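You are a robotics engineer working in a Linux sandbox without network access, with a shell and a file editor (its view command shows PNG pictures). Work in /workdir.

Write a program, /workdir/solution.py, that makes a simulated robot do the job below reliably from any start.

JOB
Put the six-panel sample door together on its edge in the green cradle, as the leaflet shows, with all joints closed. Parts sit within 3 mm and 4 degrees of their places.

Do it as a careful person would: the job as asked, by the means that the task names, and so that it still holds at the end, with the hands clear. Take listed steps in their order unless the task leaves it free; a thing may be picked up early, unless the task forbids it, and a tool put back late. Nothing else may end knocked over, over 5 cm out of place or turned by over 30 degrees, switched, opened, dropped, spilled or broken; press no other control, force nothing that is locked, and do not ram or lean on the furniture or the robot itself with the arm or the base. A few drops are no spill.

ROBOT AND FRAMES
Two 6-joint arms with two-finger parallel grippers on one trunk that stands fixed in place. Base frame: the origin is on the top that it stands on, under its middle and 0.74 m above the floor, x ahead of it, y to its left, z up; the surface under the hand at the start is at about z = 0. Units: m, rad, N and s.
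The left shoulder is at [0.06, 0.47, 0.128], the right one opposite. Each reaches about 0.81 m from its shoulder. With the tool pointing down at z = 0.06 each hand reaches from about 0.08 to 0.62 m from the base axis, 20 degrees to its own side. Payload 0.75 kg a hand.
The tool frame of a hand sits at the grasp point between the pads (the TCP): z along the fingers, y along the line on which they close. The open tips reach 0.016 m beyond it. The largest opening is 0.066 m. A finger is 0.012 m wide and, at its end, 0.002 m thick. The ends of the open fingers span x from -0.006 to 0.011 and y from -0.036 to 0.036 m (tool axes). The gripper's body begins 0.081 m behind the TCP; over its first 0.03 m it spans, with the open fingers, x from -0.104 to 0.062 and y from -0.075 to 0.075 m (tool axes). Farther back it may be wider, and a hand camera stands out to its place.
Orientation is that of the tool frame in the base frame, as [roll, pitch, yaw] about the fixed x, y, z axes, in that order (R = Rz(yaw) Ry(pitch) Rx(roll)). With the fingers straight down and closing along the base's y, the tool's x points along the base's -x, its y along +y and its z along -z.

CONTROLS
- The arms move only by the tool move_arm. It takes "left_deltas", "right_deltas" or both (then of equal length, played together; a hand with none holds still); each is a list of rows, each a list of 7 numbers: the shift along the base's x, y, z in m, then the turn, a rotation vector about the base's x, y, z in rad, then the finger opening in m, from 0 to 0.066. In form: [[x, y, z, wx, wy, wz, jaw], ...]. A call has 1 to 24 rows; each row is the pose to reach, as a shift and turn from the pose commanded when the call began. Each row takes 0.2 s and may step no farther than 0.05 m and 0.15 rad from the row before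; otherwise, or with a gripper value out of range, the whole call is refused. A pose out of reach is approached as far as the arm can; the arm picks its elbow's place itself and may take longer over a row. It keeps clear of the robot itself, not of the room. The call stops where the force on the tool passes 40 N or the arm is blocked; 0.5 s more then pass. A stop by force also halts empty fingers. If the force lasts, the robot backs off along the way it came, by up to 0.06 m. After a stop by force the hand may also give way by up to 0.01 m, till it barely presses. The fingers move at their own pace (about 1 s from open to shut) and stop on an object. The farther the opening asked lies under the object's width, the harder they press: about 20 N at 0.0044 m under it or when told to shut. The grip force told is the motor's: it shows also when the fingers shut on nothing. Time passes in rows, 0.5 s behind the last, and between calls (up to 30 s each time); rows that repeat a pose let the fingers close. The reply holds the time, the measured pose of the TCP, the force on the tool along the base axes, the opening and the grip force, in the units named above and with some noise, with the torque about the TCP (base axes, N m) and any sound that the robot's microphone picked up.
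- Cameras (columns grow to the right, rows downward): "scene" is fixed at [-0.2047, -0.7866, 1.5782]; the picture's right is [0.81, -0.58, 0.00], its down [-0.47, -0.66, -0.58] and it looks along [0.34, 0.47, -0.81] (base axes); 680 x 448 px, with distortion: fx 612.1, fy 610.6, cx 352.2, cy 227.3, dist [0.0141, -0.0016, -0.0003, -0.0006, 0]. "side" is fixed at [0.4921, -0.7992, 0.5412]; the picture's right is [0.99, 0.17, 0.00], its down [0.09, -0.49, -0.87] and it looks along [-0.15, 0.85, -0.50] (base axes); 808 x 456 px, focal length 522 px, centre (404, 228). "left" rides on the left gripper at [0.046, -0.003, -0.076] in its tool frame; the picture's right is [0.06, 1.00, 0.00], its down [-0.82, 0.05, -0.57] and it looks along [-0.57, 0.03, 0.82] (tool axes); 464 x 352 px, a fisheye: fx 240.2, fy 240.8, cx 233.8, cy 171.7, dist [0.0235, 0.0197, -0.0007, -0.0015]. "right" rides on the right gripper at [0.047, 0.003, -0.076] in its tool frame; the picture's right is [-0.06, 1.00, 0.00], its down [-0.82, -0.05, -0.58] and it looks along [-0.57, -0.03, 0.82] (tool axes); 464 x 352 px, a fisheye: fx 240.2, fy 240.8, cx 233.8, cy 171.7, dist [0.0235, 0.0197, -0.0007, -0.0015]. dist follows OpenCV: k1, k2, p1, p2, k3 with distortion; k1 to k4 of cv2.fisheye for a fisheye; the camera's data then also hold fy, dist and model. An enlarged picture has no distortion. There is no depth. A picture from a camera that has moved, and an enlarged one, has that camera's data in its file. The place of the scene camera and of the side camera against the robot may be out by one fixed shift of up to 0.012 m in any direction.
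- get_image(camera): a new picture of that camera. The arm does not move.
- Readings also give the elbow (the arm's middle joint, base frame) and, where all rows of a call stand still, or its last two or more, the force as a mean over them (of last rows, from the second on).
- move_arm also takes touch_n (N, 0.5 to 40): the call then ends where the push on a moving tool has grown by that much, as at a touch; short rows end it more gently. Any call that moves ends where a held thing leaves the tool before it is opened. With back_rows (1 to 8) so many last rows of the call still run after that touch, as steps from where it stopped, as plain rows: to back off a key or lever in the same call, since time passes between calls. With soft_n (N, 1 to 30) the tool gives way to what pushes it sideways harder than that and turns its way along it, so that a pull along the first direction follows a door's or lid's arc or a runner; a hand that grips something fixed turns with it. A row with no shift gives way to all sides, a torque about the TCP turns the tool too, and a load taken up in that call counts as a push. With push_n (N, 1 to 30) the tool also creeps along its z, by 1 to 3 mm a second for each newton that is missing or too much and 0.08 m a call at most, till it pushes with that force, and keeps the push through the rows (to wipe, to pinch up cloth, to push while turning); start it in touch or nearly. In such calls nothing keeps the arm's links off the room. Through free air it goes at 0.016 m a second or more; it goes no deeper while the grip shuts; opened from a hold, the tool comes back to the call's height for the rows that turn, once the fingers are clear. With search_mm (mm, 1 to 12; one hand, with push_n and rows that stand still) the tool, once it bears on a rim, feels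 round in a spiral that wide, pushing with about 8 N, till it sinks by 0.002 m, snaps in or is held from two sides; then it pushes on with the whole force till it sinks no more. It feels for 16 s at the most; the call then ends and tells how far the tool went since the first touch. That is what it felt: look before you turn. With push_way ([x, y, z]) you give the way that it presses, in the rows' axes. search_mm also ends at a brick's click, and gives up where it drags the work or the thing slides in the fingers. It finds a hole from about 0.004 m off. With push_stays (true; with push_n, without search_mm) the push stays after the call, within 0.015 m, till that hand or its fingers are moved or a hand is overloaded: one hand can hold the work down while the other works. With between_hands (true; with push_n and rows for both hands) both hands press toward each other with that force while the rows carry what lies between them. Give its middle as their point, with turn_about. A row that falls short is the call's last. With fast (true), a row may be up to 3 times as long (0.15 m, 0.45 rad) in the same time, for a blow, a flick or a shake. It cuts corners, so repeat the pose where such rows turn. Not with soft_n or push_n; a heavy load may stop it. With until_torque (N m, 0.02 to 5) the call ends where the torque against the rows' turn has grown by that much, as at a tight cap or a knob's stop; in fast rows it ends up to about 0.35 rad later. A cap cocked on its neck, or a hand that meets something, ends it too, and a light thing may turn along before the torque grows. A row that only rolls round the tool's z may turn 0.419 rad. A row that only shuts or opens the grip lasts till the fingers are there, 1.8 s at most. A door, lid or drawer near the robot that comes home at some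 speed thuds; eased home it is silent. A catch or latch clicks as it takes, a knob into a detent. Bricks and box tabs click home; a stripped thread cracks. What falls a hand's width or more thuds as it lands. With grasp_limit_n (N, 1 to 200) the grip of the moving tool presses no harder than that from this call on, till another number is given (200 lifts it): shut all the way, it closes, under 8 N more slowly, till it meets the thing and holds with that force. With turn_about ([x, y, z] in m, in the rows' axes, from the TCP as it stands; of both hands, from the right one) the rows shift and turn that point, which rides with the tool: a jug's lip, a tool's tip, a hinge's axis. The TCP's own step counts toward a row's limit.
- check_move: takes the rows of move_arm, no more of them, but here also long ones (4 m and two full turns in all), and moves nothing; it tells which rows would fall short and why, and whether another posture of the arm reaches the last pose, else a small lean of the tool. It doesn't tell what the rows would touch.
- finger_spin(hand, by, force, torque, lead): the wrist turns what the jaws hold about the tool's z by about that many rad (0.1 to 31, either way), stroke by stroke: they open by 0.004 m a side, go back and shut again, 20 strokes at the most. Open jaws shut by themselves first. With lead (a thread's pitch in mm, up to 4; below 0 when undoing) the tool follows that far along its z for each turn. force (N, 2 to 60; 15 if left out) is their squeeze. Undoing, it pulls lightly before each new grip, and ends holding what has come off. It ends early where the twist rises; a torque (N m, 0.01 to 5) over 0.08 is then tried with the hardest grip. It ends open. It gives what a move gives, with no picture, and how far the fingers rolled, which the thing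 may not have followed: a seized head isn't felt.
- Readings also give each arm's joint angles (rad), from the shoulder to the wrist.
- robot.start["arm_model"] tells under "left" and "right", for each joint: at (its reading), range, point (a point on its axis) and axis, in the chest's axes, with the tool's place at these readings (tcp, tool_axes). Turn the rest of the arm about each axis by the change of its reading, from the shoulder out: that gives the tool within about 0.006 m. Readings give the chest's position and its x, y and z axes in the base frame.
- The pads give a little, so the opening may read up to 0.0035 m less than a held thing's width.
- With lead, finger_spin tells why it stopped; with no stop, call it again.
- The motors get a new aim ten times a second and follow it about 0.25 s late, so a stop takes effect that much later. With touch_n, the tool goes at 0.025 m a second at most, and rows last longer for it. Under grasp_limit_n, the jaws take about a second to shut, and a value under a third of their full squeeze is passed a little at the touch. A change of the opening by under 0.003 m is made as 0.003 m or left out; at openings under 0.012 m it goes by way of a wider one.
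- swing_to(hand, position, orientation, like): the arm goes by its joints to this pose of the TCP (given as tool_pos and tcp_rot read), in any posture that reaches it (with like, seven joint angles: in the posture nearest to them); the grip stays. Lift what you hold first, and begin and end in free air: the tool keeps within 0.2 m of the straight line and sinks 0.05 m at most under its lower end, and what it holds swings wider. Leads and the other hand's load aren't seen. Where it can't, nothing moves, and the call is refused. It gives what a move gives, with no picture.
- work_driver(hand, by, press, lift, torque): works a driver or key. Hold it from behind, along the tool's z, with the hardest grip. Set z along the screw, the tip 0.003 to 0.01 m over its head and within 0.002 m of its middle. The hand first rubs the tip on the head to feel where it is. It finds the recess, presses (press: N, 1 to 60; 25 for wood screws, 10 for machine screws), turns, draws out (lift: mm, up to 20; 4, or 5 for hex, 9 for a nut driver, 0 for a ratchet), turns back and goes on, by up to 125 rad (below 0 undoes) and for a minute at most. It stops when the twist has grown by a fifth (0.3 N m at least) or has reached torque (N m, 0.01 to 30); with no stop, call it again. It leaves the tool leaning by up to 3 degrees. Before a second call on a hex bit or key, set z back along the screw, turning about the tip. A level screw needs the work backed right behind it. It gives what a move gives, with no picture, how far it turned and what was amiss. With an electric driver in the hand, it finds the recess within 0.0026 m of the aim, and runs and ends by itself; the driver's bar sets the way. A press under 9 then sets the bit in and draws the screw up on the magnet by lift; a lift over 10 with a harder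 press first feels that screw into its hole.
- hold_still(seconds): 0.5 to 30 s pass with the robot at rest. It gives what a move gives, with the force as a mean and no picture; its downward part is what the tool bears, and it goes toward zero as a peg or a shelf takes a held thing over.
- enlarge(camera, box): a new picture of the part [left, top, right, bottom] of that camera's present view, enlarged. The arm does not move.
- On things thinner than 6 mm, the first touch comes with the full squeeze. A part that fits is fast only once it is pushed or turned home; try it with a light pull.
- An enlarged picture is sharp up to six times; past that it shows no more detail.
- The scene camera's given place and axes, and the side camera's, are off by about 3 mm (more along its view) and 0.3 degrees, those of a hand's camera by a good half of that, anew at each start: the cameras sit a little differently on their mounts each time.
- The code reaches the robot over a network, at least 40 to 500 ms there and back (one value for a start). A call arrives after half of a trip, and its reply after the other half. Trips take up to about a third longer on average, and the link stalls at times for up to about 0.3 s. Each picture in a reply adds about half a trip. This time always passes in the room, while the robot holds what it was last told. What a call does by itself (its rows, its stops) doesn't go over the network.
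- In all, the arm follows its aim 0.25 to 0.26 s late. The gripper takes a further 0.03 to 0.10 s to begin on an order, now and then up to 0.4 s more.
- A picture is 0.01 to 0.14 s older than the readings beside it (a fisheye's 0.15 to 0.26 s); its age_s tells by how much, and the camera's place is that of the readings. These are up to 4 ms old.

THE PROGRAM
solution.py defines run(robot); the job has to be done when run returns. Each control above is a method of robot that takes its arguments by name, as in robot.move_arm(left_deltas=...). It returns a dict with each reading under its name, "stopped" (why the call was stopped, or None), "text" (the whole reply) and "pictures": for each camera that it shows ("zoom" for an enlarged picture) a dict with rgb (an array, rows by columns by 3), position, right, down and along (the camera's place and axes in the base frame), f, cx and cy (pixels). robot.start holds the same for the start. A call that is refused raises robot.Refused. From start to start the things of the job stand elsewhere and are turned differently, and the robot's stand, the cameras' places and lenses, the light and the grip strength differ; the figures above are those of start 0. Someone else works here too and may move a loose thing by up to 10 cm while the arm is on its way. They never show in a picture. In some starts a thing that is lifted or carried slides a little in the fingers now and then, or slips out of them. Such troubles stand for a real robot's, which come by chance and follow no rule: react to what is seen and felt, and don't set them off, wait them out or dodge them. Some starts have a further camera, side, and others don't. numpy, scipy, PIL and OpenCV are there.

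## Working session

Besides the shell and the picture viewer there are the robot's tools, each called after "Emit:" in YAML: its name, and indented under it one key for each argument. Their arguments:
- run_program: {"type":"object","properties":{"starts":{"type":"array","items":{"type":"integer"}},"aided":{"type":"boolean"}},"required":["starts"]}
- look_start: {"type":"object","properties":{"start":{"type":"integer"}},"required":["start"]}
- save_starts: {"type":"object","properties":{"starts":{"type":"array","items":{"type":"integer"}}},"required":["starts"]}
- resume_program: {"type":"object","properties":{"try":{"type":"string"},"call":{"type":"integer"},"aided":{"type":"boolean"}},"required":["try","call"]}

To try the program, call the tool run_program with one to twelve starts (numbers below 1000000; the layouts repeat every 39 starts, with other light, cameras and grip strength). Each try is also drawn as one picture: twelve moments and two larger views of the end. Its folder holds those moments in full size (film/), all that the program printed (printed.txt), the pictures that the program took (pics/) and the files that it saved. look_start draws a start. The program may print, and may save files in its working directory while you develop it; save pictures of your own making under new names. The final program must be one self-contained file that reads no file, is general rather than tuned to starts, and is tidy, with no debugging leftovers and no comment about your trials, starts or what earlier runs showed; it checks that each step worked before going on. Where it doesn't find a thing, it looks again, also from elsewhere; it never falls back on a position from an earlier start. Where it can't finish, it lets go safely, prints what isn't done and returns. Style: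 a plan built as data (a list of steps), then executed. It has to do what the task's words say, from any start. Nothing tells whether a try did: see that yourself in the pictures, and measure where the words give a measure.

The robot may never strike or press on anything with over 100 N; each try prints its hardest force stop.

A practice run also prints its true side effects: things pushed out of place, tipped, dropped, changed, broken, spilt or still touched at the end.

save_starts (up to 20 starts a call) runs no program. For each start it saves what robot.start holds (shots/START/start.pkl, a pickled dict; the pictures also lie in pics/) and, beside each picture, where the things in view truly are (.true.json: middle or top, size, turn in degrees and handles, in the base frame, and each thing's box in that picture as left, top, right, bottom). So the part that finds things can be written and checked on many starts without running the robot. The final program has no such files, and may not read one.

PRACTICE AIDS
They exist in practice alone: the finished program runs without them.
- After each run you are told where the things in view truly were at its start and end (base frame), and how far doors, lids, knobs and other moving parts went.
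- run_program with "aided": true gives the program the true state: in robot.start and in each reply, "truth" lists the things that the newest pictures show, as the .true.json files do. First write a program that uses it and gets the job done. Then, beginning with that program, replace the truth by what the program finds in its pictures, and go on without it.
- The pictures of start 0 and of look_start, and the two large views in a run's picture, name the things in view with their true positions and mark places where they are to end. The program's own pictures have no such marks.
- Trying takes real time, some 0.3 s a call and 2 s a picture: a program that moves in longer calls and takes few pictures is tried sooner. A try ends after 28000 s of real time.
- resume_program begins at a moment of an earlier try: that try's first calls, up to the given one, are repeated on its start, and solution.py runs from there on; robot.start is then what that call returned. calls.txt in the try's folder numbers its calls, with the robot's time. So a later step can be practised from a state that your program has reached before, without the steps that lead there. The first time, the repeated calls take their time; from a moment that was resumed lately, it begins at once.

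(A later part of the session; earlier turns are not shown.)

```bash
cd /workdir; cat src/00_head.py src/10_shapes.py src/20_kin.py
```

```text
"""Puts the six-panel sample door together on its edge in the green cradle.

The arms are soft and their readings are off by degrees, so everything is done by sight.
One Kalman filter (Belief) holds the errors of the arms and cameras and the pose of every
thing. Each picture updates it by fitting the things' edges. The leaflet's steps are data
(PLAN); for each of them a planner picks grips and hand-overs, and the result is checked.
"""
import copy
import functools
import itertools
from dataclasses import dataclass

import cv2
import numpy as np
from scipy.sparse.csgraph import dijkstra
from scipy.spatial import ConvexHull
from scipy.spatial.transform import Rotation
from scipy.special import ndtr

MM = 1e-3
DEG = np.pi / 180
HANDS = ("left", "right")
EX, EY, EZ = np.eye(3)


class Trouble(Exception):
    """A step did not work out; the message says what was seen or felt."""


class NoWay(Trouble):
    """An arm cannot get to a posture without coming too near to something."""


class Lost(Trouble):
    """A part is not where it was believed to be."""

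    def __init__(self, part):
        super().__init__(f"a {part.kind} is not where it was")
        self.part = part


# ---------------------------------------------------------------- rigid motions

def unit(v):
    return v / (np.linalg.norm(v, axis=-1, keepdims=True) + 1e-12)


def skew(v):
    return np.array([[0, -v[2], v[1]], [v[2], 0, -v[0]], [-v[1], v[0], 0]])


def turn(vector):
    """The rotation matrix of a rotation vector."""
    angle = np.linalg.norm(vector)
    k = skew(np.asarray(vector) / (angle + 1e-15))
    return np.eye(3) + np.sin(angle) * k + (1 - np.cos(angle)) * k @ k


def turn_of(matrix):
    return Rotation.from_matrix(matrix[:3, :3]).as_rotvec()


def pose(place=(0, 0, 0), axes=np.eye(3)):
    result = np.eye(4)
    result[:3, :3], result[:3, 3] = axes, place
    return result


def spin(axis, degrees):
    return pose(axes=turn(np.asarray(axis) * degrees * DEG))


def inverse(frame):
    return pose(-frame[:3, :3].T @ frame[:3, 3], frame[:3, :3].T)


def carry(frame, points):
    return np.asarray(points) @ frame[:3, :3].T + frame[:3, 3]


def nudge(six):
    """The pose of a small shift and turn."""
    return pose(six[:3], turn(six[3:]))


def shifted(frame, by):
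    return pose(frame[:3, 3] + by, frame[:3, :3])


def gap(goal, now):
    """The shift and the turn (base axes) that take one pose to another."""
    return np.r_[goal[:3, 3] - now[:3, 3], turn_of(goal[:3, :3] @ now[:3, :3].T)]


def moved(frame, six):
    return pose(frame[:3, 3] + six[:3], turn(six[3:]) @ frame[:3, :3])


def adjoint(frame):
    """Maps a twist (shift, turn) in a frame's own axes to one about the base origin."""
    axes = frame[:3, :3]
    result = np.zeros((6, 6))
    result[:3, :3] = result[3:, 3:] = axes
    result[:3, 3:] = skew(frame[:3, 3]) @ axes
    return result


def spread(shift_mm, turn_deg):
    """Six standard deviations, from mm and degrees."""
    return np.r_[np.broadcast_to(shift_mm, 3) * MM, np.broadcast_to(turn_deg, 3) * DEG]


# ---------------------------------------------------------------- shapes
# A part's own axes are those it has in the door: x along the stiles, y through, z up.

TABLE, OAK, WALNUT, GREEN, STEEL, PAPER, ROBOT = range(7)


class Boxes:
    """Boxes that stand for bodies when paths are checked. The frames may have a leading axis of postures."""

    def __init__(self, frames, half):
        self.frames, self.half = frames, half

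    @staticmethod
    def around(pieces):
        low, high = (np.array([end(piece, axis=0) for piece in pieces]) * MM for end in (np.min, np.max))
        return Boxes(np.array([pose(middle) for middle in (low + high) / 2]), (high - low) / 2)

    @staticmethod
    def join(groups):
        return Boxes(np.concatenate([group.frames for group in groups], axis=-3),
                     np.vstack([group.half for group in groups]))

    def at(self, frames):
        return Boxes(frames[..., None, :, :] @ self.frames, self.half)

    def clearance(self, others, most=0.04):
        """For each posture, a lower bound of the distance from the other boxes (separating axes)."""
        frames = self.frames.reshape(-1, len(self.half), 4, 4)
        axes_b = others.frames[:, :3, :3]
        middles = np.tensordot(frames[..., :3, 3], axes_b, (2, 1)) - (others.frames[:, None, :3, 3] @ axes_b)[:, 0]
        outside = np.maximum(np.abs(middles) - others.half, 0)
        k, a, b = np.nonzero((outside ** 2).sum(-1) < (most + np.linalg.norm(self.half, axis=1)[:, None]) ** 2)
        own = frames[k, a, :3, :3].transpose(0, 2, 1) @ axes_b[b]
        crossed = unit(np.cross(own[:, :, None], np.eye(3)).reshape(-1, 9, 3) + 1e-6)
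        axes = np.concatenate([np.broadcast_to(np.eye(3), own.shape), own, crossed], axis=1)
        apart = (np.abs(axes @ middles[k, a, b, :, None]) - np.abs(axes) @ others.half[b, :, None]
                 - np.abs(axes @ own.transpose(0, 2, 1)) @ self.half[a, :, None]).max((1, 2), initial=-1)
        result = np.full(len(frames), most)
        np.minimum.at(result, k, apart)
        return result


class Shape:
    """A union of convex pieces, each given by its corners in mm."""

    def __init__(self, pieces, material, boxes=None):
        self.boxes = boxes or Boxes.around(pieces)
        self.pieces = [np.asarray(piece, float) * MM for piece in pieces]
        materials = np.broadcast_to(material, len(pieces))
        planes, edges, sides = [], [], []
        for corners in self.pieces:
            faces = ConvexHull(corners).equations
            faces = faces[np.unique(np.round(faces, 5) + 0.0, axis=0, return_index=True)[1]]
            on_face = np.abs(corners @ faces[:, :3].T + faces[:, 3]) < 1e-6
            for a, b in itertools.combinations(range(len(corners)), 2):
                shared = np.flatnonzero(on_face[a] & on_face[b])
                if len(shared) > 1:
                    edges.append(corners[[a, b]])
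                    sides.append(faces[shared[:2]])
            planes.append(faces)
        counts = [len(faces) for faces in planes]
        self.first = np.cumsum([0] + counts[:-1])
        self.piece_of = np.repeat(np.arange(len(counts)), counts)
        self.material = materials[self.piece_of]
        self.planes, self.edges, self.sides = np.vstack(planes), np.array(edges), np.array(sides)
        every = np.vstack(self.pieces)
        self.low, self.high = every.min(0), every.max(0)
        self.corners = np.array(list(itertools.product(*zip(self.low, self.high))))

    def cast(self, origin, rays):
        """How far each ray goes before it hits the shape, and the plane that it hits."""
        depth, plane = np.full(len(rays), np.inf), np.zeros(len(rays), int)
        a, b = (self.low - origin) / (rays + 1e-12), (self.high - origin) / (rays + 1e-12)
        near = np.flatnonzero(np.maximum(np.minimum(a, b).max(1), 0) < np.maximum(a, b).min(1))
        if len(near):
            slope = self.planes[:, :3] @ rays[near].T + 1e-12
            t = -(self.planes[:, :3] @ origin + self.planes[:, 3])[:, None] / slope
            entries = np.where(slope < 0, t, -np.inf)
            enter = np.maximum.reduceat(entries, self.first)
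            leave = np.minimum.reduceat(np.where(slope > 0, t, np.inf), self.first)
            enter[(enter > leave) | (enter < 0)] = np.inf
            piece = enter.argmin(0)
            depth[near] = enter.min(0)
            plane[near] = np.where(self.piece_of[:, None] == piece, entries, -np.inf).argmax(0)
        return depth, plane


def block(x, y, z):
    """A box from three ranges; a single number stands for minus to plus that."""
    return np.array(list(itertools.product(*[(-r, r) if np.isscalar(r) else r for r in (x, y, z)])), float)


def chamfered(x, y, z, bevel):
    outer = block(x, y, z)
    inward = np.sign(outer.mean(0) - outer) * bevel
    return np.vstack([outer + inward * (1 - axis) for axis in np.eye(3)])


def mirrored(pieces, *axes):
    for axis in axes:
        pieces = pieces + [piece * (1 - 2 * axis) for piece in pieces]
    return pieces


HALF_THICK, HALF_GROOVE, GROOVE_DEPTH, HALF_TENON = 10, 3.4, 7.5, 3.0
SHOULDER, RAIL_END = 63, 83
END_RAIL_X, MIDDLE_RAIL_X, BAY_X = 182, 44, 112
CRADLE_FLOOR = 12


def cheeks(x, z):
    """The two boards on either side of a groove."""
    return mirrored([block(x, (HALF_GROOVE, HALF_THICK), z)], EY)


def stile_shape():
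    floor, deep = 16 - GROOVE_DEPTH, -6
    marks = [MIDDLE_RAIL_X - 9.5, MIDDLE_RAIL_X + 9.5, END_RAIL_X - 11.5, END_RAIL_X + 11.5, 200]
    half = [block(span, HALF_GROOVE, (-16, top))
            for span, top in zip(zip(marks, marks[1:]), (deep, floor, deep, 16))]
    return Shape(cheeks(200, 16) + [block(marks[0], HALF_GROOVE, (-16, floor))] + mirrored(half, EX), OAK,
                 Boxes.around([block(200, HALF_THICK, 16)]))


def rail_shape(half_width, half_tenon, grooves):
    """A rail with one groove has it on its +x side."""
    core = half_width - GROOVE_DEPTH
    body = block((-core if grooves == 2 else -half_width, core), HALF_GROOVE, SHOULDER)
    tenon = chamfered(half_tenon, HALF_TENON, (SHOULDER - 2, RAIL_END), 1.8)
    return Shape(cheeks(half_width, SHOULDER) + [body] + mirrored([tenon], EZ), OAK,
                 Boxes.around([block(half_width, HALF_THICK, SHOULDER), block(half_tenon, HALF_TENON, RAIL_END)]))


def muntin_shape(half_length):
    stub = chamfered((half_length - 2, half_length + 6.5), HALF_TENON, 5.3, 1.8)
    body = block(half_length, HALF_GROOVE, 12 - GROOVE_DEPTH)
    return Shape(cheeks(half_length, 12) + [body] + mirrored([stub], EX), OAK,
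                 Boxes.around([block(half_length, HALF_THICK, 12), block(half_length + 6.5, HALF_TENON, 5.3)]))


def panel_shape(half_length):
    field = np.vstack([block(half_length - 8.5, 3, 23.5), block(half_length - 18, 7, 14.2)])
    return Shape([chamfered(half_length, 3, 32.1, 1.1), field], WALNUT)


def cradle_shape():
    floor = CRADLE_FLOOR
    cheek = [(x, y, z) for x in (119.7, 179.7)
             for y, z in ((10.3, floor), (10.3, 27), (12.8, 33.2), (22, 33.2), (28.3, floor))]
    stop = [(x, y, z) for y in (-20, 20)
            for x, z in ((200.3, floor), (200.3, 24), (203.3, 30.2), (214.6, 30.2), (214.6, floor))]
    screw = [(197.7 + 4.5 * np.cos(a), 27 + 4.5 * np.sin(a), z) for a in np.arange(8) * np.pi / 4 for z in (floor, 15)]
    green = [block(214.6, 35, (0, floor))] + mirrored([np.array(cheek)], EX, EY) + mirrored([np.array(stop)], EX)
    return Shape(green + mirrored([np.array(screw)], EX, EY), [GREEN] * len(green) + [STEEL] * 4, Boxes.around(green))


SLOTS = (-48, 0, 48)


def rest_shape():
    ribs = [block(68, (slot + side * 3.4, slot + side * 12.3), (10, 19)) for slot in SLOTS for side in (-1, 1)]
    return Shape([block(68, 68, (0, 10))] + ribs, OAK, Boxes.around([block(68, 68, (0, 19))]))


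def leaflet_shape():
    tent = [(x, y, z) for x in (-210, 210) for y, z in ((-97, 0), (97, 0), (97, 265), (88, 265))]
    sheet = Boxes.around([block(210, (0, 60), (0, 325))]).at(pose([0, -0.097, 0]) @ spin(EX, -35))
    return Shape([tent], PAPER, Boxes.join([sheet, Boxes.around([block(210, (20, 97), (0, 165))])]))


SHAPES = {
    "stile": stile_shape(), "end rail": rail_shape(18, 11, 1), "middle rail": rail_shape(16, 9, 2),
    "long muntin": muntin_shape(51.4), "short muntin": muntin_shape(27.4),
    "large panel": panel_shape(58.5), "small panel": panel_shape(34.5),
    "cradle": cradle_shape(), "rest": rest_shape(), "leaflet": leaflet_shape(),
}

# The hand in tool axes. A finger's inner face is at y = 0; it is a V of two legs on a root.
FINGER = Shape([
    np.vstack([block((-6, 11), (-1, 4), (17,)), block((-9, 14), (-1, 10), (2,))]),
    np.vstack([block((-9, 2), (-1, 10), (2,)), block((-30, -18), (-1, 26), (-56,))]),
    np.vstack([block((2, 14), (-1, 10), (2,)), block((23, 36), (-1, 26), (-56,))]),
    block((-30, 36), (-1, 27), (-83, -50))], ROBOT,
    Boxes.around([block((-6, 11), (0, 4), (10, 16)), block((-8, 13), (0, 8), (0, 10)),
                  block((-13, 18), (0, 12), (-14, 0)), block((-18, 23), (0, 16), (-28, -14)),
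                  block((-23, 29), (0, 20), (-42, -28)), block((-29, 35), (0, 25), (-83, -42))]))
PALM = Shape([block((-22, 28), 75, (-111, -81)), block((-28, 28), 35, (-215, -111)),
              block((-104, -24), 26, (-150, -95))], ROBOT)
PAD = np.array([2.5, 0, 8]) * MM        # the middle of the pads
LENS = Shape([block((36, 62), 15, (-96, -71))], ROBOT)
# The arm's links from the shoulder, with the arm stretched upward.
UPPER_ARM = Shape([block((-25, 25), 25, (110, 270)), block((-25, 95), 50, (265, 335))], ROBOT)
FOREARM = Shape([block((35, 85), 50, (290, 360)), block((28, 92), 32, (360, 610))], ROBOT)
FOOT = Boxes.around([block(110, 110, (-128, -116)), block((-190, 75), 75, (-116, -50)), block(45, 55, (-50, 25))])
STAND = Boxes.around([block(2000, 2000, (-200, 0)), block((-200, 45), 50, (0, 700))])      # table and camera post
WALLS = Boxes.around([block((0, 200), 2000, (0, 1000)), block(2000, (0, 200), (0, 1000))])  # about their corner


def finger_frames(opening):
    return pose([0, opening / 2, 0]), pose([0, -opening / 2, 0], np.diag([1.0, -1.0, 1.0]))


def hand_boxes(opening):
    return Boxes.join([PALM.boxes, LENS.boxes] + [FINGER.boxes.at(frame) for frame in finger_frames(opening)])


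# ---------------------------------------------------------------- kinematics

JOINTS = [0, 1, 3, 4, 5, 6]          # the third of the seven readings is no joint
JOINT_AXES = np.array([EZ, EY, EY, EZ, EY, EZ])     # with the arm stretched upward


def joint_motions(axes, points, angles):
    """How each link has moved when the joints have turned by these angles (any leading axes)."""
    angles = np.asarray(angles)
    frame, frames = np.eye(4), []
    for i, (axis, point) in enumerate(zip(axes, points)):
        k, angle = skew(axis), angles[..., i, None, None]
        step = np.broadcast_to(np.eye(4), angles.shape[:-1] + (4, 4)).copy()
        step[..., :3, :3] += np.sin(angle) * k + (1 - np.cos(angle)) * (k @ k)
        step[..., :3, 3] = point - step[..., :3, :3] @ point
        frame = frame @ step
        frames.append(frame)
    return frames


class Chain:
    """One arm as its motors know it: waist, shoulder and elbow in a plane, then a spherical wrist."""

    def __init__(self, start, hand):
        model = start["arm_model"][hand]
        axes, points, at, self.range = (np.array(model[key])[JOINTS] for key in ("axis", "point", "at", "range"))
        self.shoulder = points[1] + start["chest position"]
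        upper = carry(joint_motions(unit(axes), points, -at)[1], points[2]) - points[1]
        self.upper, self.kink = np.hypot(upper[0], upper[2]), np.arctan2(upper[0], upper[2])
        self.fore, self.hand = np.linalg.norm([points[4] - points[2], model["tcp"] - points[4]], axis=1)
        elbow = self.shoulder + upper * [1, 0, 1]
        self.points = np.array([self.shoulder] * 2 + [elbow] + [elbow + self.fore * EZ] * 3)
        self.home = pose(self.points[-1] + self.hand * EZ)

    def links(self, angles):
        """The poses of the upper arm, the forearm and the tool."""
        motions = joint_motions(JOINT_AXES, self.points, angles)
        return motions[1] @ pose(self.shoulder), motions[2] @ pose(self.shoulder), motions[5] @ self.home

    def tool(self, angles):
        return self.links(angles)[2]

    def twists(self, angles):
        """Columns: each joint's twist about the base origin."""
        motions = np.array(joint_motions(JOINT_AXES, self.points, angles))
        axes = (motions[:, :3, :3] @ JOINT_AXES[..., None])[..., 0]
        points = (motions[:, :3, :3] @ self.points[..., None])[..., 0] + motions[:, :3, 3]
        return np.vstack([np.cross(points, axes).T, axes.T])

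    def solve(self, tools):
        """Joint angles for a stack of poses (elbow up, wrist bent forward), and the reach to spare in m."""
        tools = np.asarray(tools)
        wrist = tools[..., :3, 3] - self.hand * tools[..., :3, 2] - self.shoulder
        waist = np.arctan2(wrist[..., 1], wrist[..., 0])
        length = np.linalg.norm(wrist, axis=-1)
        lean = np.arctan2(np.hypot(wrist[..., 0], wrist[..., 1]), wrist[..., 2])
        a, b = self.upper, self.fore
        shoulder = lean - np.arccos(np.clip((a * a + length ** 2 - b * b) / (2 * a * length), -1, 1)) - self.kink
        pitch = lean + np.arccos(np.clip((b * b + length ** 2 - a * a) / (2 * b * length), -1, 1))
        cw, sw, cp, sp = np.cos(waist), np.sin(waist), np.cos(pitch), np.sin(pitch)
        forearm = np.stack([np.stack([cw * cp, sw * cp, -sp], -1), np.stack([-sw, cw, 0 * cw], -1),
                            np.stack([cw * sp, sw * sp, cp], -1)], -2)
        rest = forearm @ tools[..., :3, :3]
        return np.stack([waist, shoulder, pitch - shoulder, np.arctan2(rest[..., 1, 2], rest[..., 0, 2]),
                         np.arccos(np.clip(rest[..., 2, 2], -1, 1)),
                         np.arctan2(rest[..., 2, 1], -rest[..., 2, 0])], -1), a + b - length

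    def strain(self, angles, spare):
        """The cost of postures: it grows toward the ends of joints and reach and toward a straight wrist."""
        room = np.minimum(angles - self.range[:, 0], self.range[:, 1] - angles).min(-1)
        bend, roll = angles[..., 4], angles[..., 5]
        housing = 0.104 * np.maximum(-np.cos(roll), 0) + 0.026 * np.abs(np.sin(roll))   # stands out toward the forearm
        slack = np.stack([room - 0.08, (spare - 0.010) * 8, bend - 0.25,
                          np.pi / 2 + np.arctan2(0.05, housing) - np.arcsin(0.035 / np.hypot(0.05, housing)) - bend])
        return np.where(slack.min(0) > 0, np.exp(-np.maximum(slack, 0) / 0.2).sum(0), np.inf)
```

```bash
cd /workdir; cat src/30_edges.py src/40_belief.py
```

```text
# ---------------------------------------------------------------- edges in pictures

# Rough colours; only the differences between them are used.
COLOURS = np.log([(130, 125, 135), (185, 130, 70), (105, 62, 45), (75, 115, 90),
                  (45, 42, 45), (215, 205, 208), (45, 43, 46)])
COLOUR_METRIC = np.eye(3) - 0.9 / 3     # brightness counts little: shadows change it
TABLE_TOP = 1.6 * MM                    # the table hides this much of what lies on it


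class Picture:
    """An enlarged picture, which has no distortion."""

    def __init__(self, hand, data):
        self.hand = hand
        self.f, self.centre = data["f"], np.array([data["cx"], data["cy"]]) - 0.5
        self.rgb = cv2.GaussianBlur(data["rgb"].astype(np.float32), (0, 0), 0.8) + 4
        self.size = np.array(self.rgb.shape[1::-1])

    def project(self, local):
        return self.centre + self.f * local[..., :2] / local[..., 2:]

    def rays(self, pixels):
        return np.c_[(pixels - self.centre) / self.f, np.ones(len(pixels))]

    def colours(self, pixels):
        """The colours at a two-dimensional array of pixels; NaN outside the picture."""
        return cv2.remap(self.rgb, pixels.astype(np.float32), None, cv2.INTER_LINEAR,
                         borderMode=cv2.BORDER_CONSTANT, borderValue=(np.nan,) * 3)


def camera_frame(data):
    axes = Rotation.from_matrix(np.array([data["right"], data["down"], data["along"]]).T)
    return pose(data["position"], axes.as_matrix())


def lens_pixels(data, local):
    """Where points in a camera's axes lie in its plain, distorted picture."""
    radius = np.hypot(local[:, 0], local[:, 1]) + 1e-9
    angle = np.minimum(np.arctan2(radius, local[:, 2]), 1.3)
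    if data.get("model") == "fisheye":
        reach = angle * (1 + sum(k * angle ** (2 * i + 2) for i, k in enumerate(data["dist"])))
    else:
        reach = np.tan(angle)
    return np.array([data["cx"], data["cy"]]) + data["f"] * local[:, :2] * (reach / radius)[:, None]


def cast_scene(bodies, origin, rays):
    """For each ray the depth, body, material and normal of what it hits, the table if nothing else."""
    depth = np.where(rays[:, 2] < -1e-6, (TABLE_TOP - origin[2]) / np.minimum(rays[:, 2], -1e-6), 9.0)
    owner, material = np.full(len(rays), -1), np.full(len(rays), TABLE)
    normal = np.tile(EZ, (len(rays), 1))
    for index, (shape, frame) in enumerate(bodies):
        far, plane = shape.cast(carry(inverse(frame), origin), rays @ frame[:3, :3])
        hit = far < depth
        depth[hit], owner[hit], material[hit] = far[hit], index, shape.material[plane[hit]]
        normal[hit] = shape.planes[plane[hit], :3] @ frame[:3, :3].T
    return depth, owner, material, normal


def edge_points(picture, camera, shape, frame, spacing):
    """Points (camera axes) along the edges that face the camera, their way in the picture, and their edge."""
    eye = carry(inverse(frame), camera[:3, 3])
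    which = np.flatnonzero((shape.sides[..., :3] @ eye + shape.sides[..., 3] > 0).any(1))
    ends = carry(inverse(camera), np.maximum(carry(frame, shape.edges[which]), [-9, -9, TABLE_TOP]))
    low, high = (3 - picture.centre) / picture.f, (picture.size - 4 - picture.centre) / picture.f
    walls = np.array([[1, 0, -low[0]], [0, 1, -low[1]], [-1, 0, high[0]], [0, -1, high[1]], [0, 0, 1]])
    a, b = np.moveaxis(ends @ walls.T - [0, 0, 0, 0, 0.03], 1, 0)
    cut = a / (a - b + 1e-15)
    t0, t1 = np.where(a < 0, np.where(b > a, cut, 2), 0).max(1), np.where(b < 0, np.where(b < a, cut, -1), 1).min(1)
    keep = t0 < t1
    start, step = ends[keep, 0], ends[keep, 1] - ends[keep, 0]
    first, last = start + t0[keep, None] * step, start + t1[keep, None] * step
    run = picture.project(last) - picture.project(first)
    count = (np.linalg.norm(run, axis=1) / spacing + 0.3).astype(int)
    edge = np.repeat(np.arange(len(count)), count)
    share = ((np.arange(len(edge)) - (np.cumsum(count) - count)[edge] + 0.5) / count[edge])[:, None]
    near, far = (1 - share) / first[edge, 2:], share / last[edge, 2:]
    return (near * first[edge] + far * last[edge]) / (near + far), unit(run)[edge], which[keep][edge]


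class Edges:
    """Points on the edges that a camera should see of some bodies, and what it does see near them."""

    def __init__(self, picture, camera, bodies, wanted, spacing=9):
        found = [edge_points(picture, camera, *bodies[i], spacing) for i in wanted]
        local, along, edge = (np.concatenate(column) for column in zip(*found))
        body = np.repeat(wanted, [len(points) for points, _, _ in found])
        pixel, across, depth = picture.project(local), along @ [[0, 1], [-1, 0]], local[:, 2]

        def beside(chosen, pixels):
            aside = np.vstack([pixel[chosen] - pixels * across[chosen], pixel[chosen] + pixels * across[chosen]])
            hits = cast_scene(bodies, camera[:3, 3], picture.rays(aside) @ camera[:3, :3].T)
            return [np.array(np.split(column, 2)) for column in hits]

        far, owner, material, normal = beside(slice(None), 1.2)
        slack = 0.5 * MM + 5 * depth / picture.f
        mixed = material[0] != material[1]
        crease = ((normal[0] * normal[1]).sum(1) < 0.6) | (np.abs(far[0] - far[1]) > 2 * slack)
        keep = ((far > depth - slack).all(0) & ((owner == body) & (far < depth + slack)).any(0)
                & (material != ROBOT).all(0) & (mixed | crease))
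        _, _, outer_material, outer_normal = beside(keep, 4.5)      # an edge close to another is no use
        alone = ((outer_normal * normal[:, keep]).sum(2) > 0.6).all(0) | mixed[keep]
        keep[keep] = alone & (outer_material == material[:, keep]).all(0)
        self.picture, self.body, self.edge = picture, body[keep], (body * 1000 + edge)[keep]
        self.pixel, self.along, self.across = pixel[keep], along[keep], across[keep]
        self.depth, self.mixed, self.material = depth[keep], mixed[keep], material[:, keep]
        self.points = carry(camera, local[keep])
        slant = (self.across * local[keep, :2]).sum(1) / self.depth
        gain = np.c_[self.across, -slant] * (picture.f / self.depth)[:, None] @ camera[:3, :3].T
        self.rows = np.c_[gain, np.cross(self.points, gain)]    # pixels across the edge per twist

    def seek(self, reach, most=6):
        """Notes the likeliest steps of colour within reach pixels across each edge point."""
        half = int(reach.max()) + 4
        offsets = np.arange(-half, half + 1)
        line = self.pixel[:, None] + offsets[:, None] * self.across[:, None]
        profile = np.mean([self.picture.colours(line + t * self.along[:, None]) for t in (-3, -1, 1, 3)], axis=0)
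        level = (profile[:, :-6] + profile[:, 6:] + profile[:, 3:-3]) / 3
        step = np.nan_to_num((profile[:, 4:-2] - profile[:, 2:-4]) / level) * 1.6
        expected = COLOURS[self.material[1]] - COLOURS[self.material[0]]
        expected = expected @ COLOUR_METRIC / ((expected @ COLOUR_METRIC * expected).sum(1, keepdims=True) + 1e-9)
        shade = np.abs(step.mean(2))
        tint = np.linalg.norm(step - step.mean(2, keepdims=True), axis=2)
        response = np.where(self.mixed[:, None], (step * expected[:, None]).sum(2) / 0.5,
                            np.maximum(shade - 0.8 * tint, 0.3 * shade) / 0.12)
        before, here, after = response[:, :-2], response[:, 1:-1], response[:, 2:]
        place = offsets[4:-4] + (before - after) / (2 * np.minimum(before - 2 * here + after, -1e-6))
        contrast = np.nan_to_num(np.tanh(np.log(profile[:, 7:-1].mean(2) / profile[:, 1:-7].mean(2))))
        place += contrast * np.where(self.mixed, 0.37 + self.picture.f / 1250, 0.2)[:, None]    # bright sides swell
        strength = np.where((here >= before) & (here > after) & (np.abs(place) < reach[:, None] + 1), here, 0)
        best = np.argsort(-strength * np.exp(-(offsets[4:-4] / reach[:, None]) ** 2), axis=1)[:, :most]
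        strength = np.clip((np.take_along_axis(strength, best, 1) - 0.2) / 0.8, 0, 1)
        self.strength = strength * np.where(self.mixed, 1, 0.4)[:, None]
        self.place = np.where(strength > 0, np.take_along_axis(place, best, 1), 0)
        self.blur = np.hypot(0.7, 0.12 * MM * self.picture.f / self.depth)

    def matches(self, shift, width):
        """How well each noted step agrees with the edges shifted by so many pixels."""
        return self.strength * np.exp(-0.5 * ((self.place - shift[..., None]) / width[:, None]) ** 2)

    def score(self, shift, width):
        return 0.25 * np.log1p(self.matches(shift, width).sum(-1) / 0.08).sum(-1)


def guess_widely(edges, gain, offset, random, count=400, keep=5):
    """Likely values of u ~ N(0, 1) where the edges shift by offset + gain @ u, from a particle filter."""
    u, weight = np.zeros((count, gain.shape[1])), np.ones(count)
    cov = np.eye(gain.shape[1])
    merit = edges.strength.max(1) ** 2 / (0.3 + edges.strength.sum(1))
    for _ in range(60):
        doubt = (gain @ cov * gain).sum(1)
        choice = merit * np.log1p(doubt / edges.blur ** 2) * (doubt > 2 * edges.blur ** 2)
        if choice.sum() < 1e-6:
            break
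        i = random.choice(len(choice), p=choice / choice.sum())
        merit[i] = 0
        variance = doubt[i] + edges.blur[i] ** 2
        misses = edges.place[i] - (offset[i] + u @ gain[i])[:, None]
        odds = np.c_[edges.strength[i] * np.exp(-0.5 * misses ** 2 / variance) / np.sqrt(variance),
                     np.full(count, 0.1 / max(np.sqrt(variance), 5))].cumsum(1)
        misses = np.c_[misses, random.normal(size=count) * np.sqrt(variance)]
        picked = (odds < random.random((count, 1)) * odds[:, -1:]).sum(1)
        kalman = cov @ gain[i] / variance
        u += misses[np.arange(count), picked][:, None] * kalman
        cov -= np.outer(kalman, kalman) * variance
        weight *= odds[:, -1] / odds[:, -1].mean()
        if weight.sum() ** 2 < 0.3 * count * (weight ** 2).sum():
            u, weight = u[random.choice(count, count, p=weight / weight.sum())], np.ones(count)
    u = np.unique(u, axis=0)
    scores = edges.score(offset + u @ gain.T, 2 * edges.blur) - 0.5 * (u ** 2).sum(1)
    return u[np.argsort(-scores)[:keep]]


def settle(edges, gain, offset, u, widths, use=True):
    """Refines u on the nearest steps. Also gives the information won and how well each point matched."""
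    _, edge = np.unique(edges.edge, return_inverse=True)
    for width in widths:
        match = edges.matches(offset + gain @ u, edges.blur * width)
        share = match / (match.sum(1, keepdims=True) + 0.05)
        matched = share.sum(1)
        aim = (share * edges.place).sum(1) / (matched + 1e-9)
        crowd = np.maximum(1, np.bincount(edge, matched)[edge] / 3)     # points of one edge err together
        weight = use * matched / crowd / (edges.blur * np.sqrt(width)) ** 2
        information = np.eye(len(u)) + gain.T * weight @ gain
        u = np.linalg.solve(information, gain.T @ (weight * (aim - offset)))
    return u, information, matched


# ---------------------------------------------------------------- what is believed

class Thing:
    """Its frame is in the base frame or, while a hand holds it, in that hand's tool frame."""

    def __init__(self, kind, frame, rows):
        self.kind, self.shape, self.frame, self.rows = kind, SHAPES[kind], frame, rows
        self.holder = None
        self.place = None       # its place in the door, once it is there
        self.groove_seen = False
        self.support = 1.0      # the share of its edges that the last good view of it showed


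class Belief:
    """A Kalman filter over the errors of both arms and the poses of all things.

    An arm has 24 errors: of its joints, its foot, its camera's mount, and a wobble of the tool that
    is forgotten as the arm moves on. A thing's error is a small shift and turn in its own axes.
    """
    OFFSETS, FOOT, WOBBLE, MOUNT = range(4)
    PRIOR = np.array([np.array([1.5, 0.8, 0.8, 3.5, 2.0, 1.5]) * DEG, spread(4, 0.4),
                      spread(0.6, 0.15), spread(2, 0.2)])
    NOISE = spread(0.1, 0.04)       # of one reading

    def __init__(self, start):
        self.chain = {hand: Chain(start, hand) for hand in HANDS}
        self.errors = np.zeros((len(HANDS), 4, 6))
        self.cov = np.diag(np.tile(self.PRIOR.ravel(), len(HANDS)) ** 2)
        self.things, self.angles, self.opening = [], {}, {}
        self.corner = np.array([0.74, 0.58, 0])     # of the walls; the nearest it can be, until it is seen
        self.random = np.random.default_rng(0)
        self.mount = {hand: inverse(read_tool(start, hand)) @ camera_frame(start["pictures"][hand]) for hand in HANDS}
        for hand in HANDS:
            self.angles[hand] = self.chain[hand].solve(read_tool(start, hand))[0]
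            self.opening[hand] = start[hand + "_gripper_width"]

    # -- the arms

    @staticmethod
    def rows(hand, group):
        first = 24 * HANDS.index(hand) + 6 * group
        return slice(first, first + 6)

    def error(self, hand, group):
        return self.errors[HANDS.index(hand), group]

    def foot(self, hand):
        shoulder = pose(self.chain[hand].shoulder)
        return shoulder @ nudge(self.error(hand, self.FOOT)) @ inverse(shoulder)

    def links(self, hand, angles=None):
        """Where the upper arm, the forearm and the tool truly are at these readings."""
        angles = self.angles[hand] if angles is None else angles
        upper, fore, tool = self.chain[hand].links(angles + self.error(hand, self.OFFSETS))
        foot = self.foot(hand)
        return foot @ upper, foot @ fore, foot @ tool @ nudge(self.error(hand, self.WOBBLE))

    def tool(self, hand, angles=None):
        return self.links(hand, angles)[2]

    def lens(self, hand):
        return self.mount[hand] @ nudge(self.error(hand, self.MOUNT))

    def camera(self, hand):
        return self.tool(hand) @ self.lens(hand)

    def solve(self, hand, tools):
        """The readings at which the tool truly has these poses, and the strain of those postures."""
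        chain = self.chain[hand]
        angles, spare = chain.solve(inverse(self.foot(hand)) @ tools @ inverse(nudge(self.error(hand, self.WOBBLE))))
        angles = angles - self.error(hand, self.OFFSETS)
        return angles, chain.strain(angles, spare)

    def tool_gain(self, hand):
        """The tool's twist about the base origin for each error."""
        chain, gain = self.chain[hand], np.zeros((6, len(self.cov)))
        gain[:, self.rows(hand, self.OFFSETS)] = chain.twists(self.angles[hand] + self.error(hand, self.OFFSETS))
        gain[:, self.rows(hand, self.FOOT)] = adjoint(pose(chain.shoulder))
        gain[:, self.rows(hand, self.WOBBLE)] = adjoint(self.tool(hand))
        return gain

    def camera_gain(self, hand):
        gain = self.tool_gain(hand)
        gain[:, self.rows(hand, self.MOUNT)] = adjoint(self.camera(hand))
        return gain

    def note_tool(self, hand, read):
        """Takes in a new reading of the tool's pose."""
        angles = self.chain[hand].solve(read)[0]
        kept = np.exp(-np.linalg.norm(angles - self.angles[hand]) / 0.6)
        rows = self.rows(hand, self.WOBBLE)
        self.error(hand, self.WOBBLE)[:] *= kept
        self.cov[rows] *= kept
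        self.cov[:, rows] *= kept
        self.loosen(rows, np.hypot(self.PRIOR[self.WOBBLE] * np.sqrt(1 - kept ** 2), self.NOISE))
        self.angles[hand] = angles

    def set_arms(self, angles, opening):
        for hand in HANDS:
            self.note_tool(hand, self.chain[hand].tool(angles[hand]))
        self.opening = dict(opening)

    def robot_bodies(self, hand, own_view):
        upper, fore, tool = self.links(hand)
        fingers = [(FINGER, tool @ frame) for frame in finger_frames(self.opening[hand])]
        return fingers + [(PALM, tool), (UPPER_ARM, upper), (FOREARM, fore)] + ([] if own_view else [(LENS, tool)])

    # -- the things

    def add(self, kind, frame, doubt):
        thing = Thing(kind, frame, slice(len(self.cov), len(self.cov) + 6))
        self.cov = np.pad(self.cov, (0, 6))
        self.things.append(thing)
        self.loosen_thing(thing, doubt)
        return thing

    def remove(self, thing):
        self.cov = np.delete(np.delete(self.cov, thing.rows, 0), thing.rows, 1)
        self.things.remove(thing)
        for index, other in enumerate(self.things):
            first = self.errors.size + 6 * index
            other.rows = slice(first, first + 6)

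    def frame(self, thing):
        return self.tool(thing.holder) @ thing.frame if thing.holder else thing.frame

    def gain(self, thing):
        gain = self.tool_gain(thing.holder) if thing.holder else np.zeros((6, len(self.cov)))
        gain[:, thing.rows] = adjoint(self.frame(thing))
        return gain

    def held_by(self, hand):
        return next((thing for thing in self.things if thing.holder == hand), None)

    def hand_to(self, thing, holder):
        """From now on the thing goes with this hand, or stays where it is if there is none."""
        frame, gain = self.frame(thing), self.gain(thing)
        change = np.eye(len(self.cov))
        change[thing.rows] = adjoint(inverse(frame)) @ (gain - self.tool_gain(holder) if holder else gain)
        self.cov = change @ self.cov @ change.T
        thing.holder, thing.frame = holder, inverse(self.tool(holder)) @ frame if holder else frame

    def turn_over(self, thing, half_turn):
        change = np.eye(len(self.cov))
        change[thing.rows, thing.rows] = adjoint(inverse(half_turn))
        self.cov = change @ self.cov @ change.T
        thing.frame = thing.frame @ half_turn

    def loosen(self, rows, doubt):
        self.cov[rows, rows] += np.diag(doubt ** 2)

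    def loosen_thing(self, thing, doubt, about=None):
        """The thing may have moved by this much in the axes of a frame: the base's at its middle, if none is given."""
        frame = self.frame(thing)
        gain = adjoint(inverse(frame) @ (pose(frame[:3, 3]) if about is None else about)) * doubt
        self.cov[thing.rows, thing.rows] += gain @ gain.T

    def apply(self, change):
        self.errors = self.errors + change[:self.errors.size].reshape(self.errors.shape)
        for thing in self.things:
            thing.frame = thing.frame @ nudge(change[thing.rows])

    def measure(self, gain, miss, doubt):
        """Takes in that gain @ errors = miss, to within doubt."""
        kalman = self.cov @ gain.T @ np.linalg.inv(gain @ self.cov @ gain.T + np.diag(doubt ** 2))
        self.apply(kalman @ miss)
        self.cov = self.cov - kalman @ gain @ self.cov

    def put(self, thing, base, place, doubt):
        """Whatever was known of a thing, it now has this place on another, to within doubt."""
        change = np.eye(len(self.cov))
        thing.frame = base.frame @ place
        change[thing.rows] = adjoint(inverse(thing.frame)) @ self.gain(base)
        self.cov = change @ self.cov @ change.T
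        self.loosen(thing.rows, doubt)

    def note_grasp(self, thing, hand):
        """The thing now goes with this hand, square between its pads."""
        self.hand_to(thing, hand)
        pads = self.tool(hand) @ pose(PAD)
        self.loosen_thing(thing, spread((0.8, 2, 0.8), (3, 1.5, 3)), pads)
        held = inverse(pose(PAD)) @ thing.frame
        normal = max(np.r_[held[:3, :3].T, -held[:3, :3].T], key=lambda axis: axis[1])
        lean = np.cross(normal, EY)
        gain = adjoint(inverse(pads)) @ (self.gain(thing) - self.tool_gain(hand))
        self.measure(gain[[1, 3, 5]], np.array([-held[:3, 3] @ normal, lean[0], lean[2]]), spread(0.5, 1)[[1, 3, 5]])

    def loosen_grip(self, thing, slide, swing):
        """A held thing may have slid by so many mm and swung by so many degrees between the pads."""
        self.loosen_thing(thing, spread((slide, 0.2, slide), (0.35, swing, 0.35)), self.tool(thing.holder) @ pose(PAD))

    def copy(self):
        twin = copy.copy(self)
        twin.errors, twin.cov, twin.things = self.errors.copy(), self.cov.copy(), list(map(copy.copy, self.things))
        twin.angles, twin.opening = dict(self.angles), dict(self.opening)
        return twin

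    # -- pictures

    def bodies(self, viewer):
        robot = [body for hand in HANDS for body in self.robot_bodies(hand, hand == viewer)]
        return [(thing.shape, self.frame(thing)) for thing in self.things] + robot

    def edges(self, picture, root, wanted):
        """The edges that a picture should show, and by how many pixels each error in root's columns shifts them."""
        edges = Edges(picture, self.camera(picture.hand), self.bodies(picture.hand), wanted)
        gain, eye = np.zeros((len(edges.body), root.shape[1])), self.camera_gain(picture.hand)
        for index in np.unique(edges.body):
            chosen = edges.body == index
            gain[chosen] = edges.rows[chosen] @ ((self.gain(self.things[index]) - eye) @ root)
        return edges, gain

    def fit(self, picture, wanted):
        """The errors that fit a picture best, their covariance, the fit's score and each thing's support."""
        root = np.linalg.cholesky(self.cov + 1e-13 * np.eye(len(self.cov)))
        u, left_out = np.zeros(len(root)), []
        for attempt in range(3):
            trial = self.copy()
            trial.apply(root @ u)
            edges, gain = trial.edges(picture, root, wanted)
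            if len(gain) < 8:
                return None
            offset, doubt, before = -gain @ u, np.linalg.norm(gain, axis=1), gain @ u
            edges.seek(np.clip(3 * doubt, 6, 110 if attempt == 0 else 12))
            starts = [u]
            if attempt == 0 and np.percentile(doubt / edges.blur, 90) > 2:
                sizes, ways = np.linalg.eigh(gain.T @ gain)
                ways = ways[:, sizes > 1]
                starts += list(guess_widely(edges, gain @ ways, offset, self.random) @ ways.T)
            use = ~np.isin(edges.body, left_out)
            fits = [settle(edges, gain, offset, start, (4, 3, 2, 1.5, 1.5), use) for start in starts]
            scores = [edges.score(offset + gain @ fit[0], 1.5 * edges.blur) - 0.5 * fit[0] @ fit[0] for fit in fits]
            u, information, matched = fits[int(np.argmax(scores))]
            support = {index: matched[chosen].mean() for index in np.unique(edges.body)
                       if (chosen := edges.mixed & (edges.body == index)).sum() >= 10}
            poor = [index for index, share in support.items() if share < 0.35]
            if poor == left_out and np.abs(gain @ u - before).max() < 3:
                break
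            left_out = poor
        return Fit(root @ u, root @ np.linalg.solve(information, root.T), max(scores), support, edges, matched)

    def see(self, picture):
        """Takes in a picture. Gives the support of each thing that it should show well."""
        fit = self.fit(picture, range(len(self.things))) if self.things else None
        if fit is None:
            return {}
        if max(fit.support.values(), default=0) > 0.45:
            self.apply(fit.change)
            self.cov = fit.cov
        for index, share in fit.support.items():
            self.things[index].support = share
        return {self.things[index]: share for index, share in fit.support.items()}


@dataclass
class Fit:
    change: np.ndarray
    cov: np.ndarray
    score: float
    support: dict
    edges: Edges
    matched: np.ndarray


def read_tool(reply, hand):
    return pose(reply[hand + "_tool_pos"], Rotation.from_euler("xyz", reply[hand + "_tcp_rot"]).as_matrix())
```

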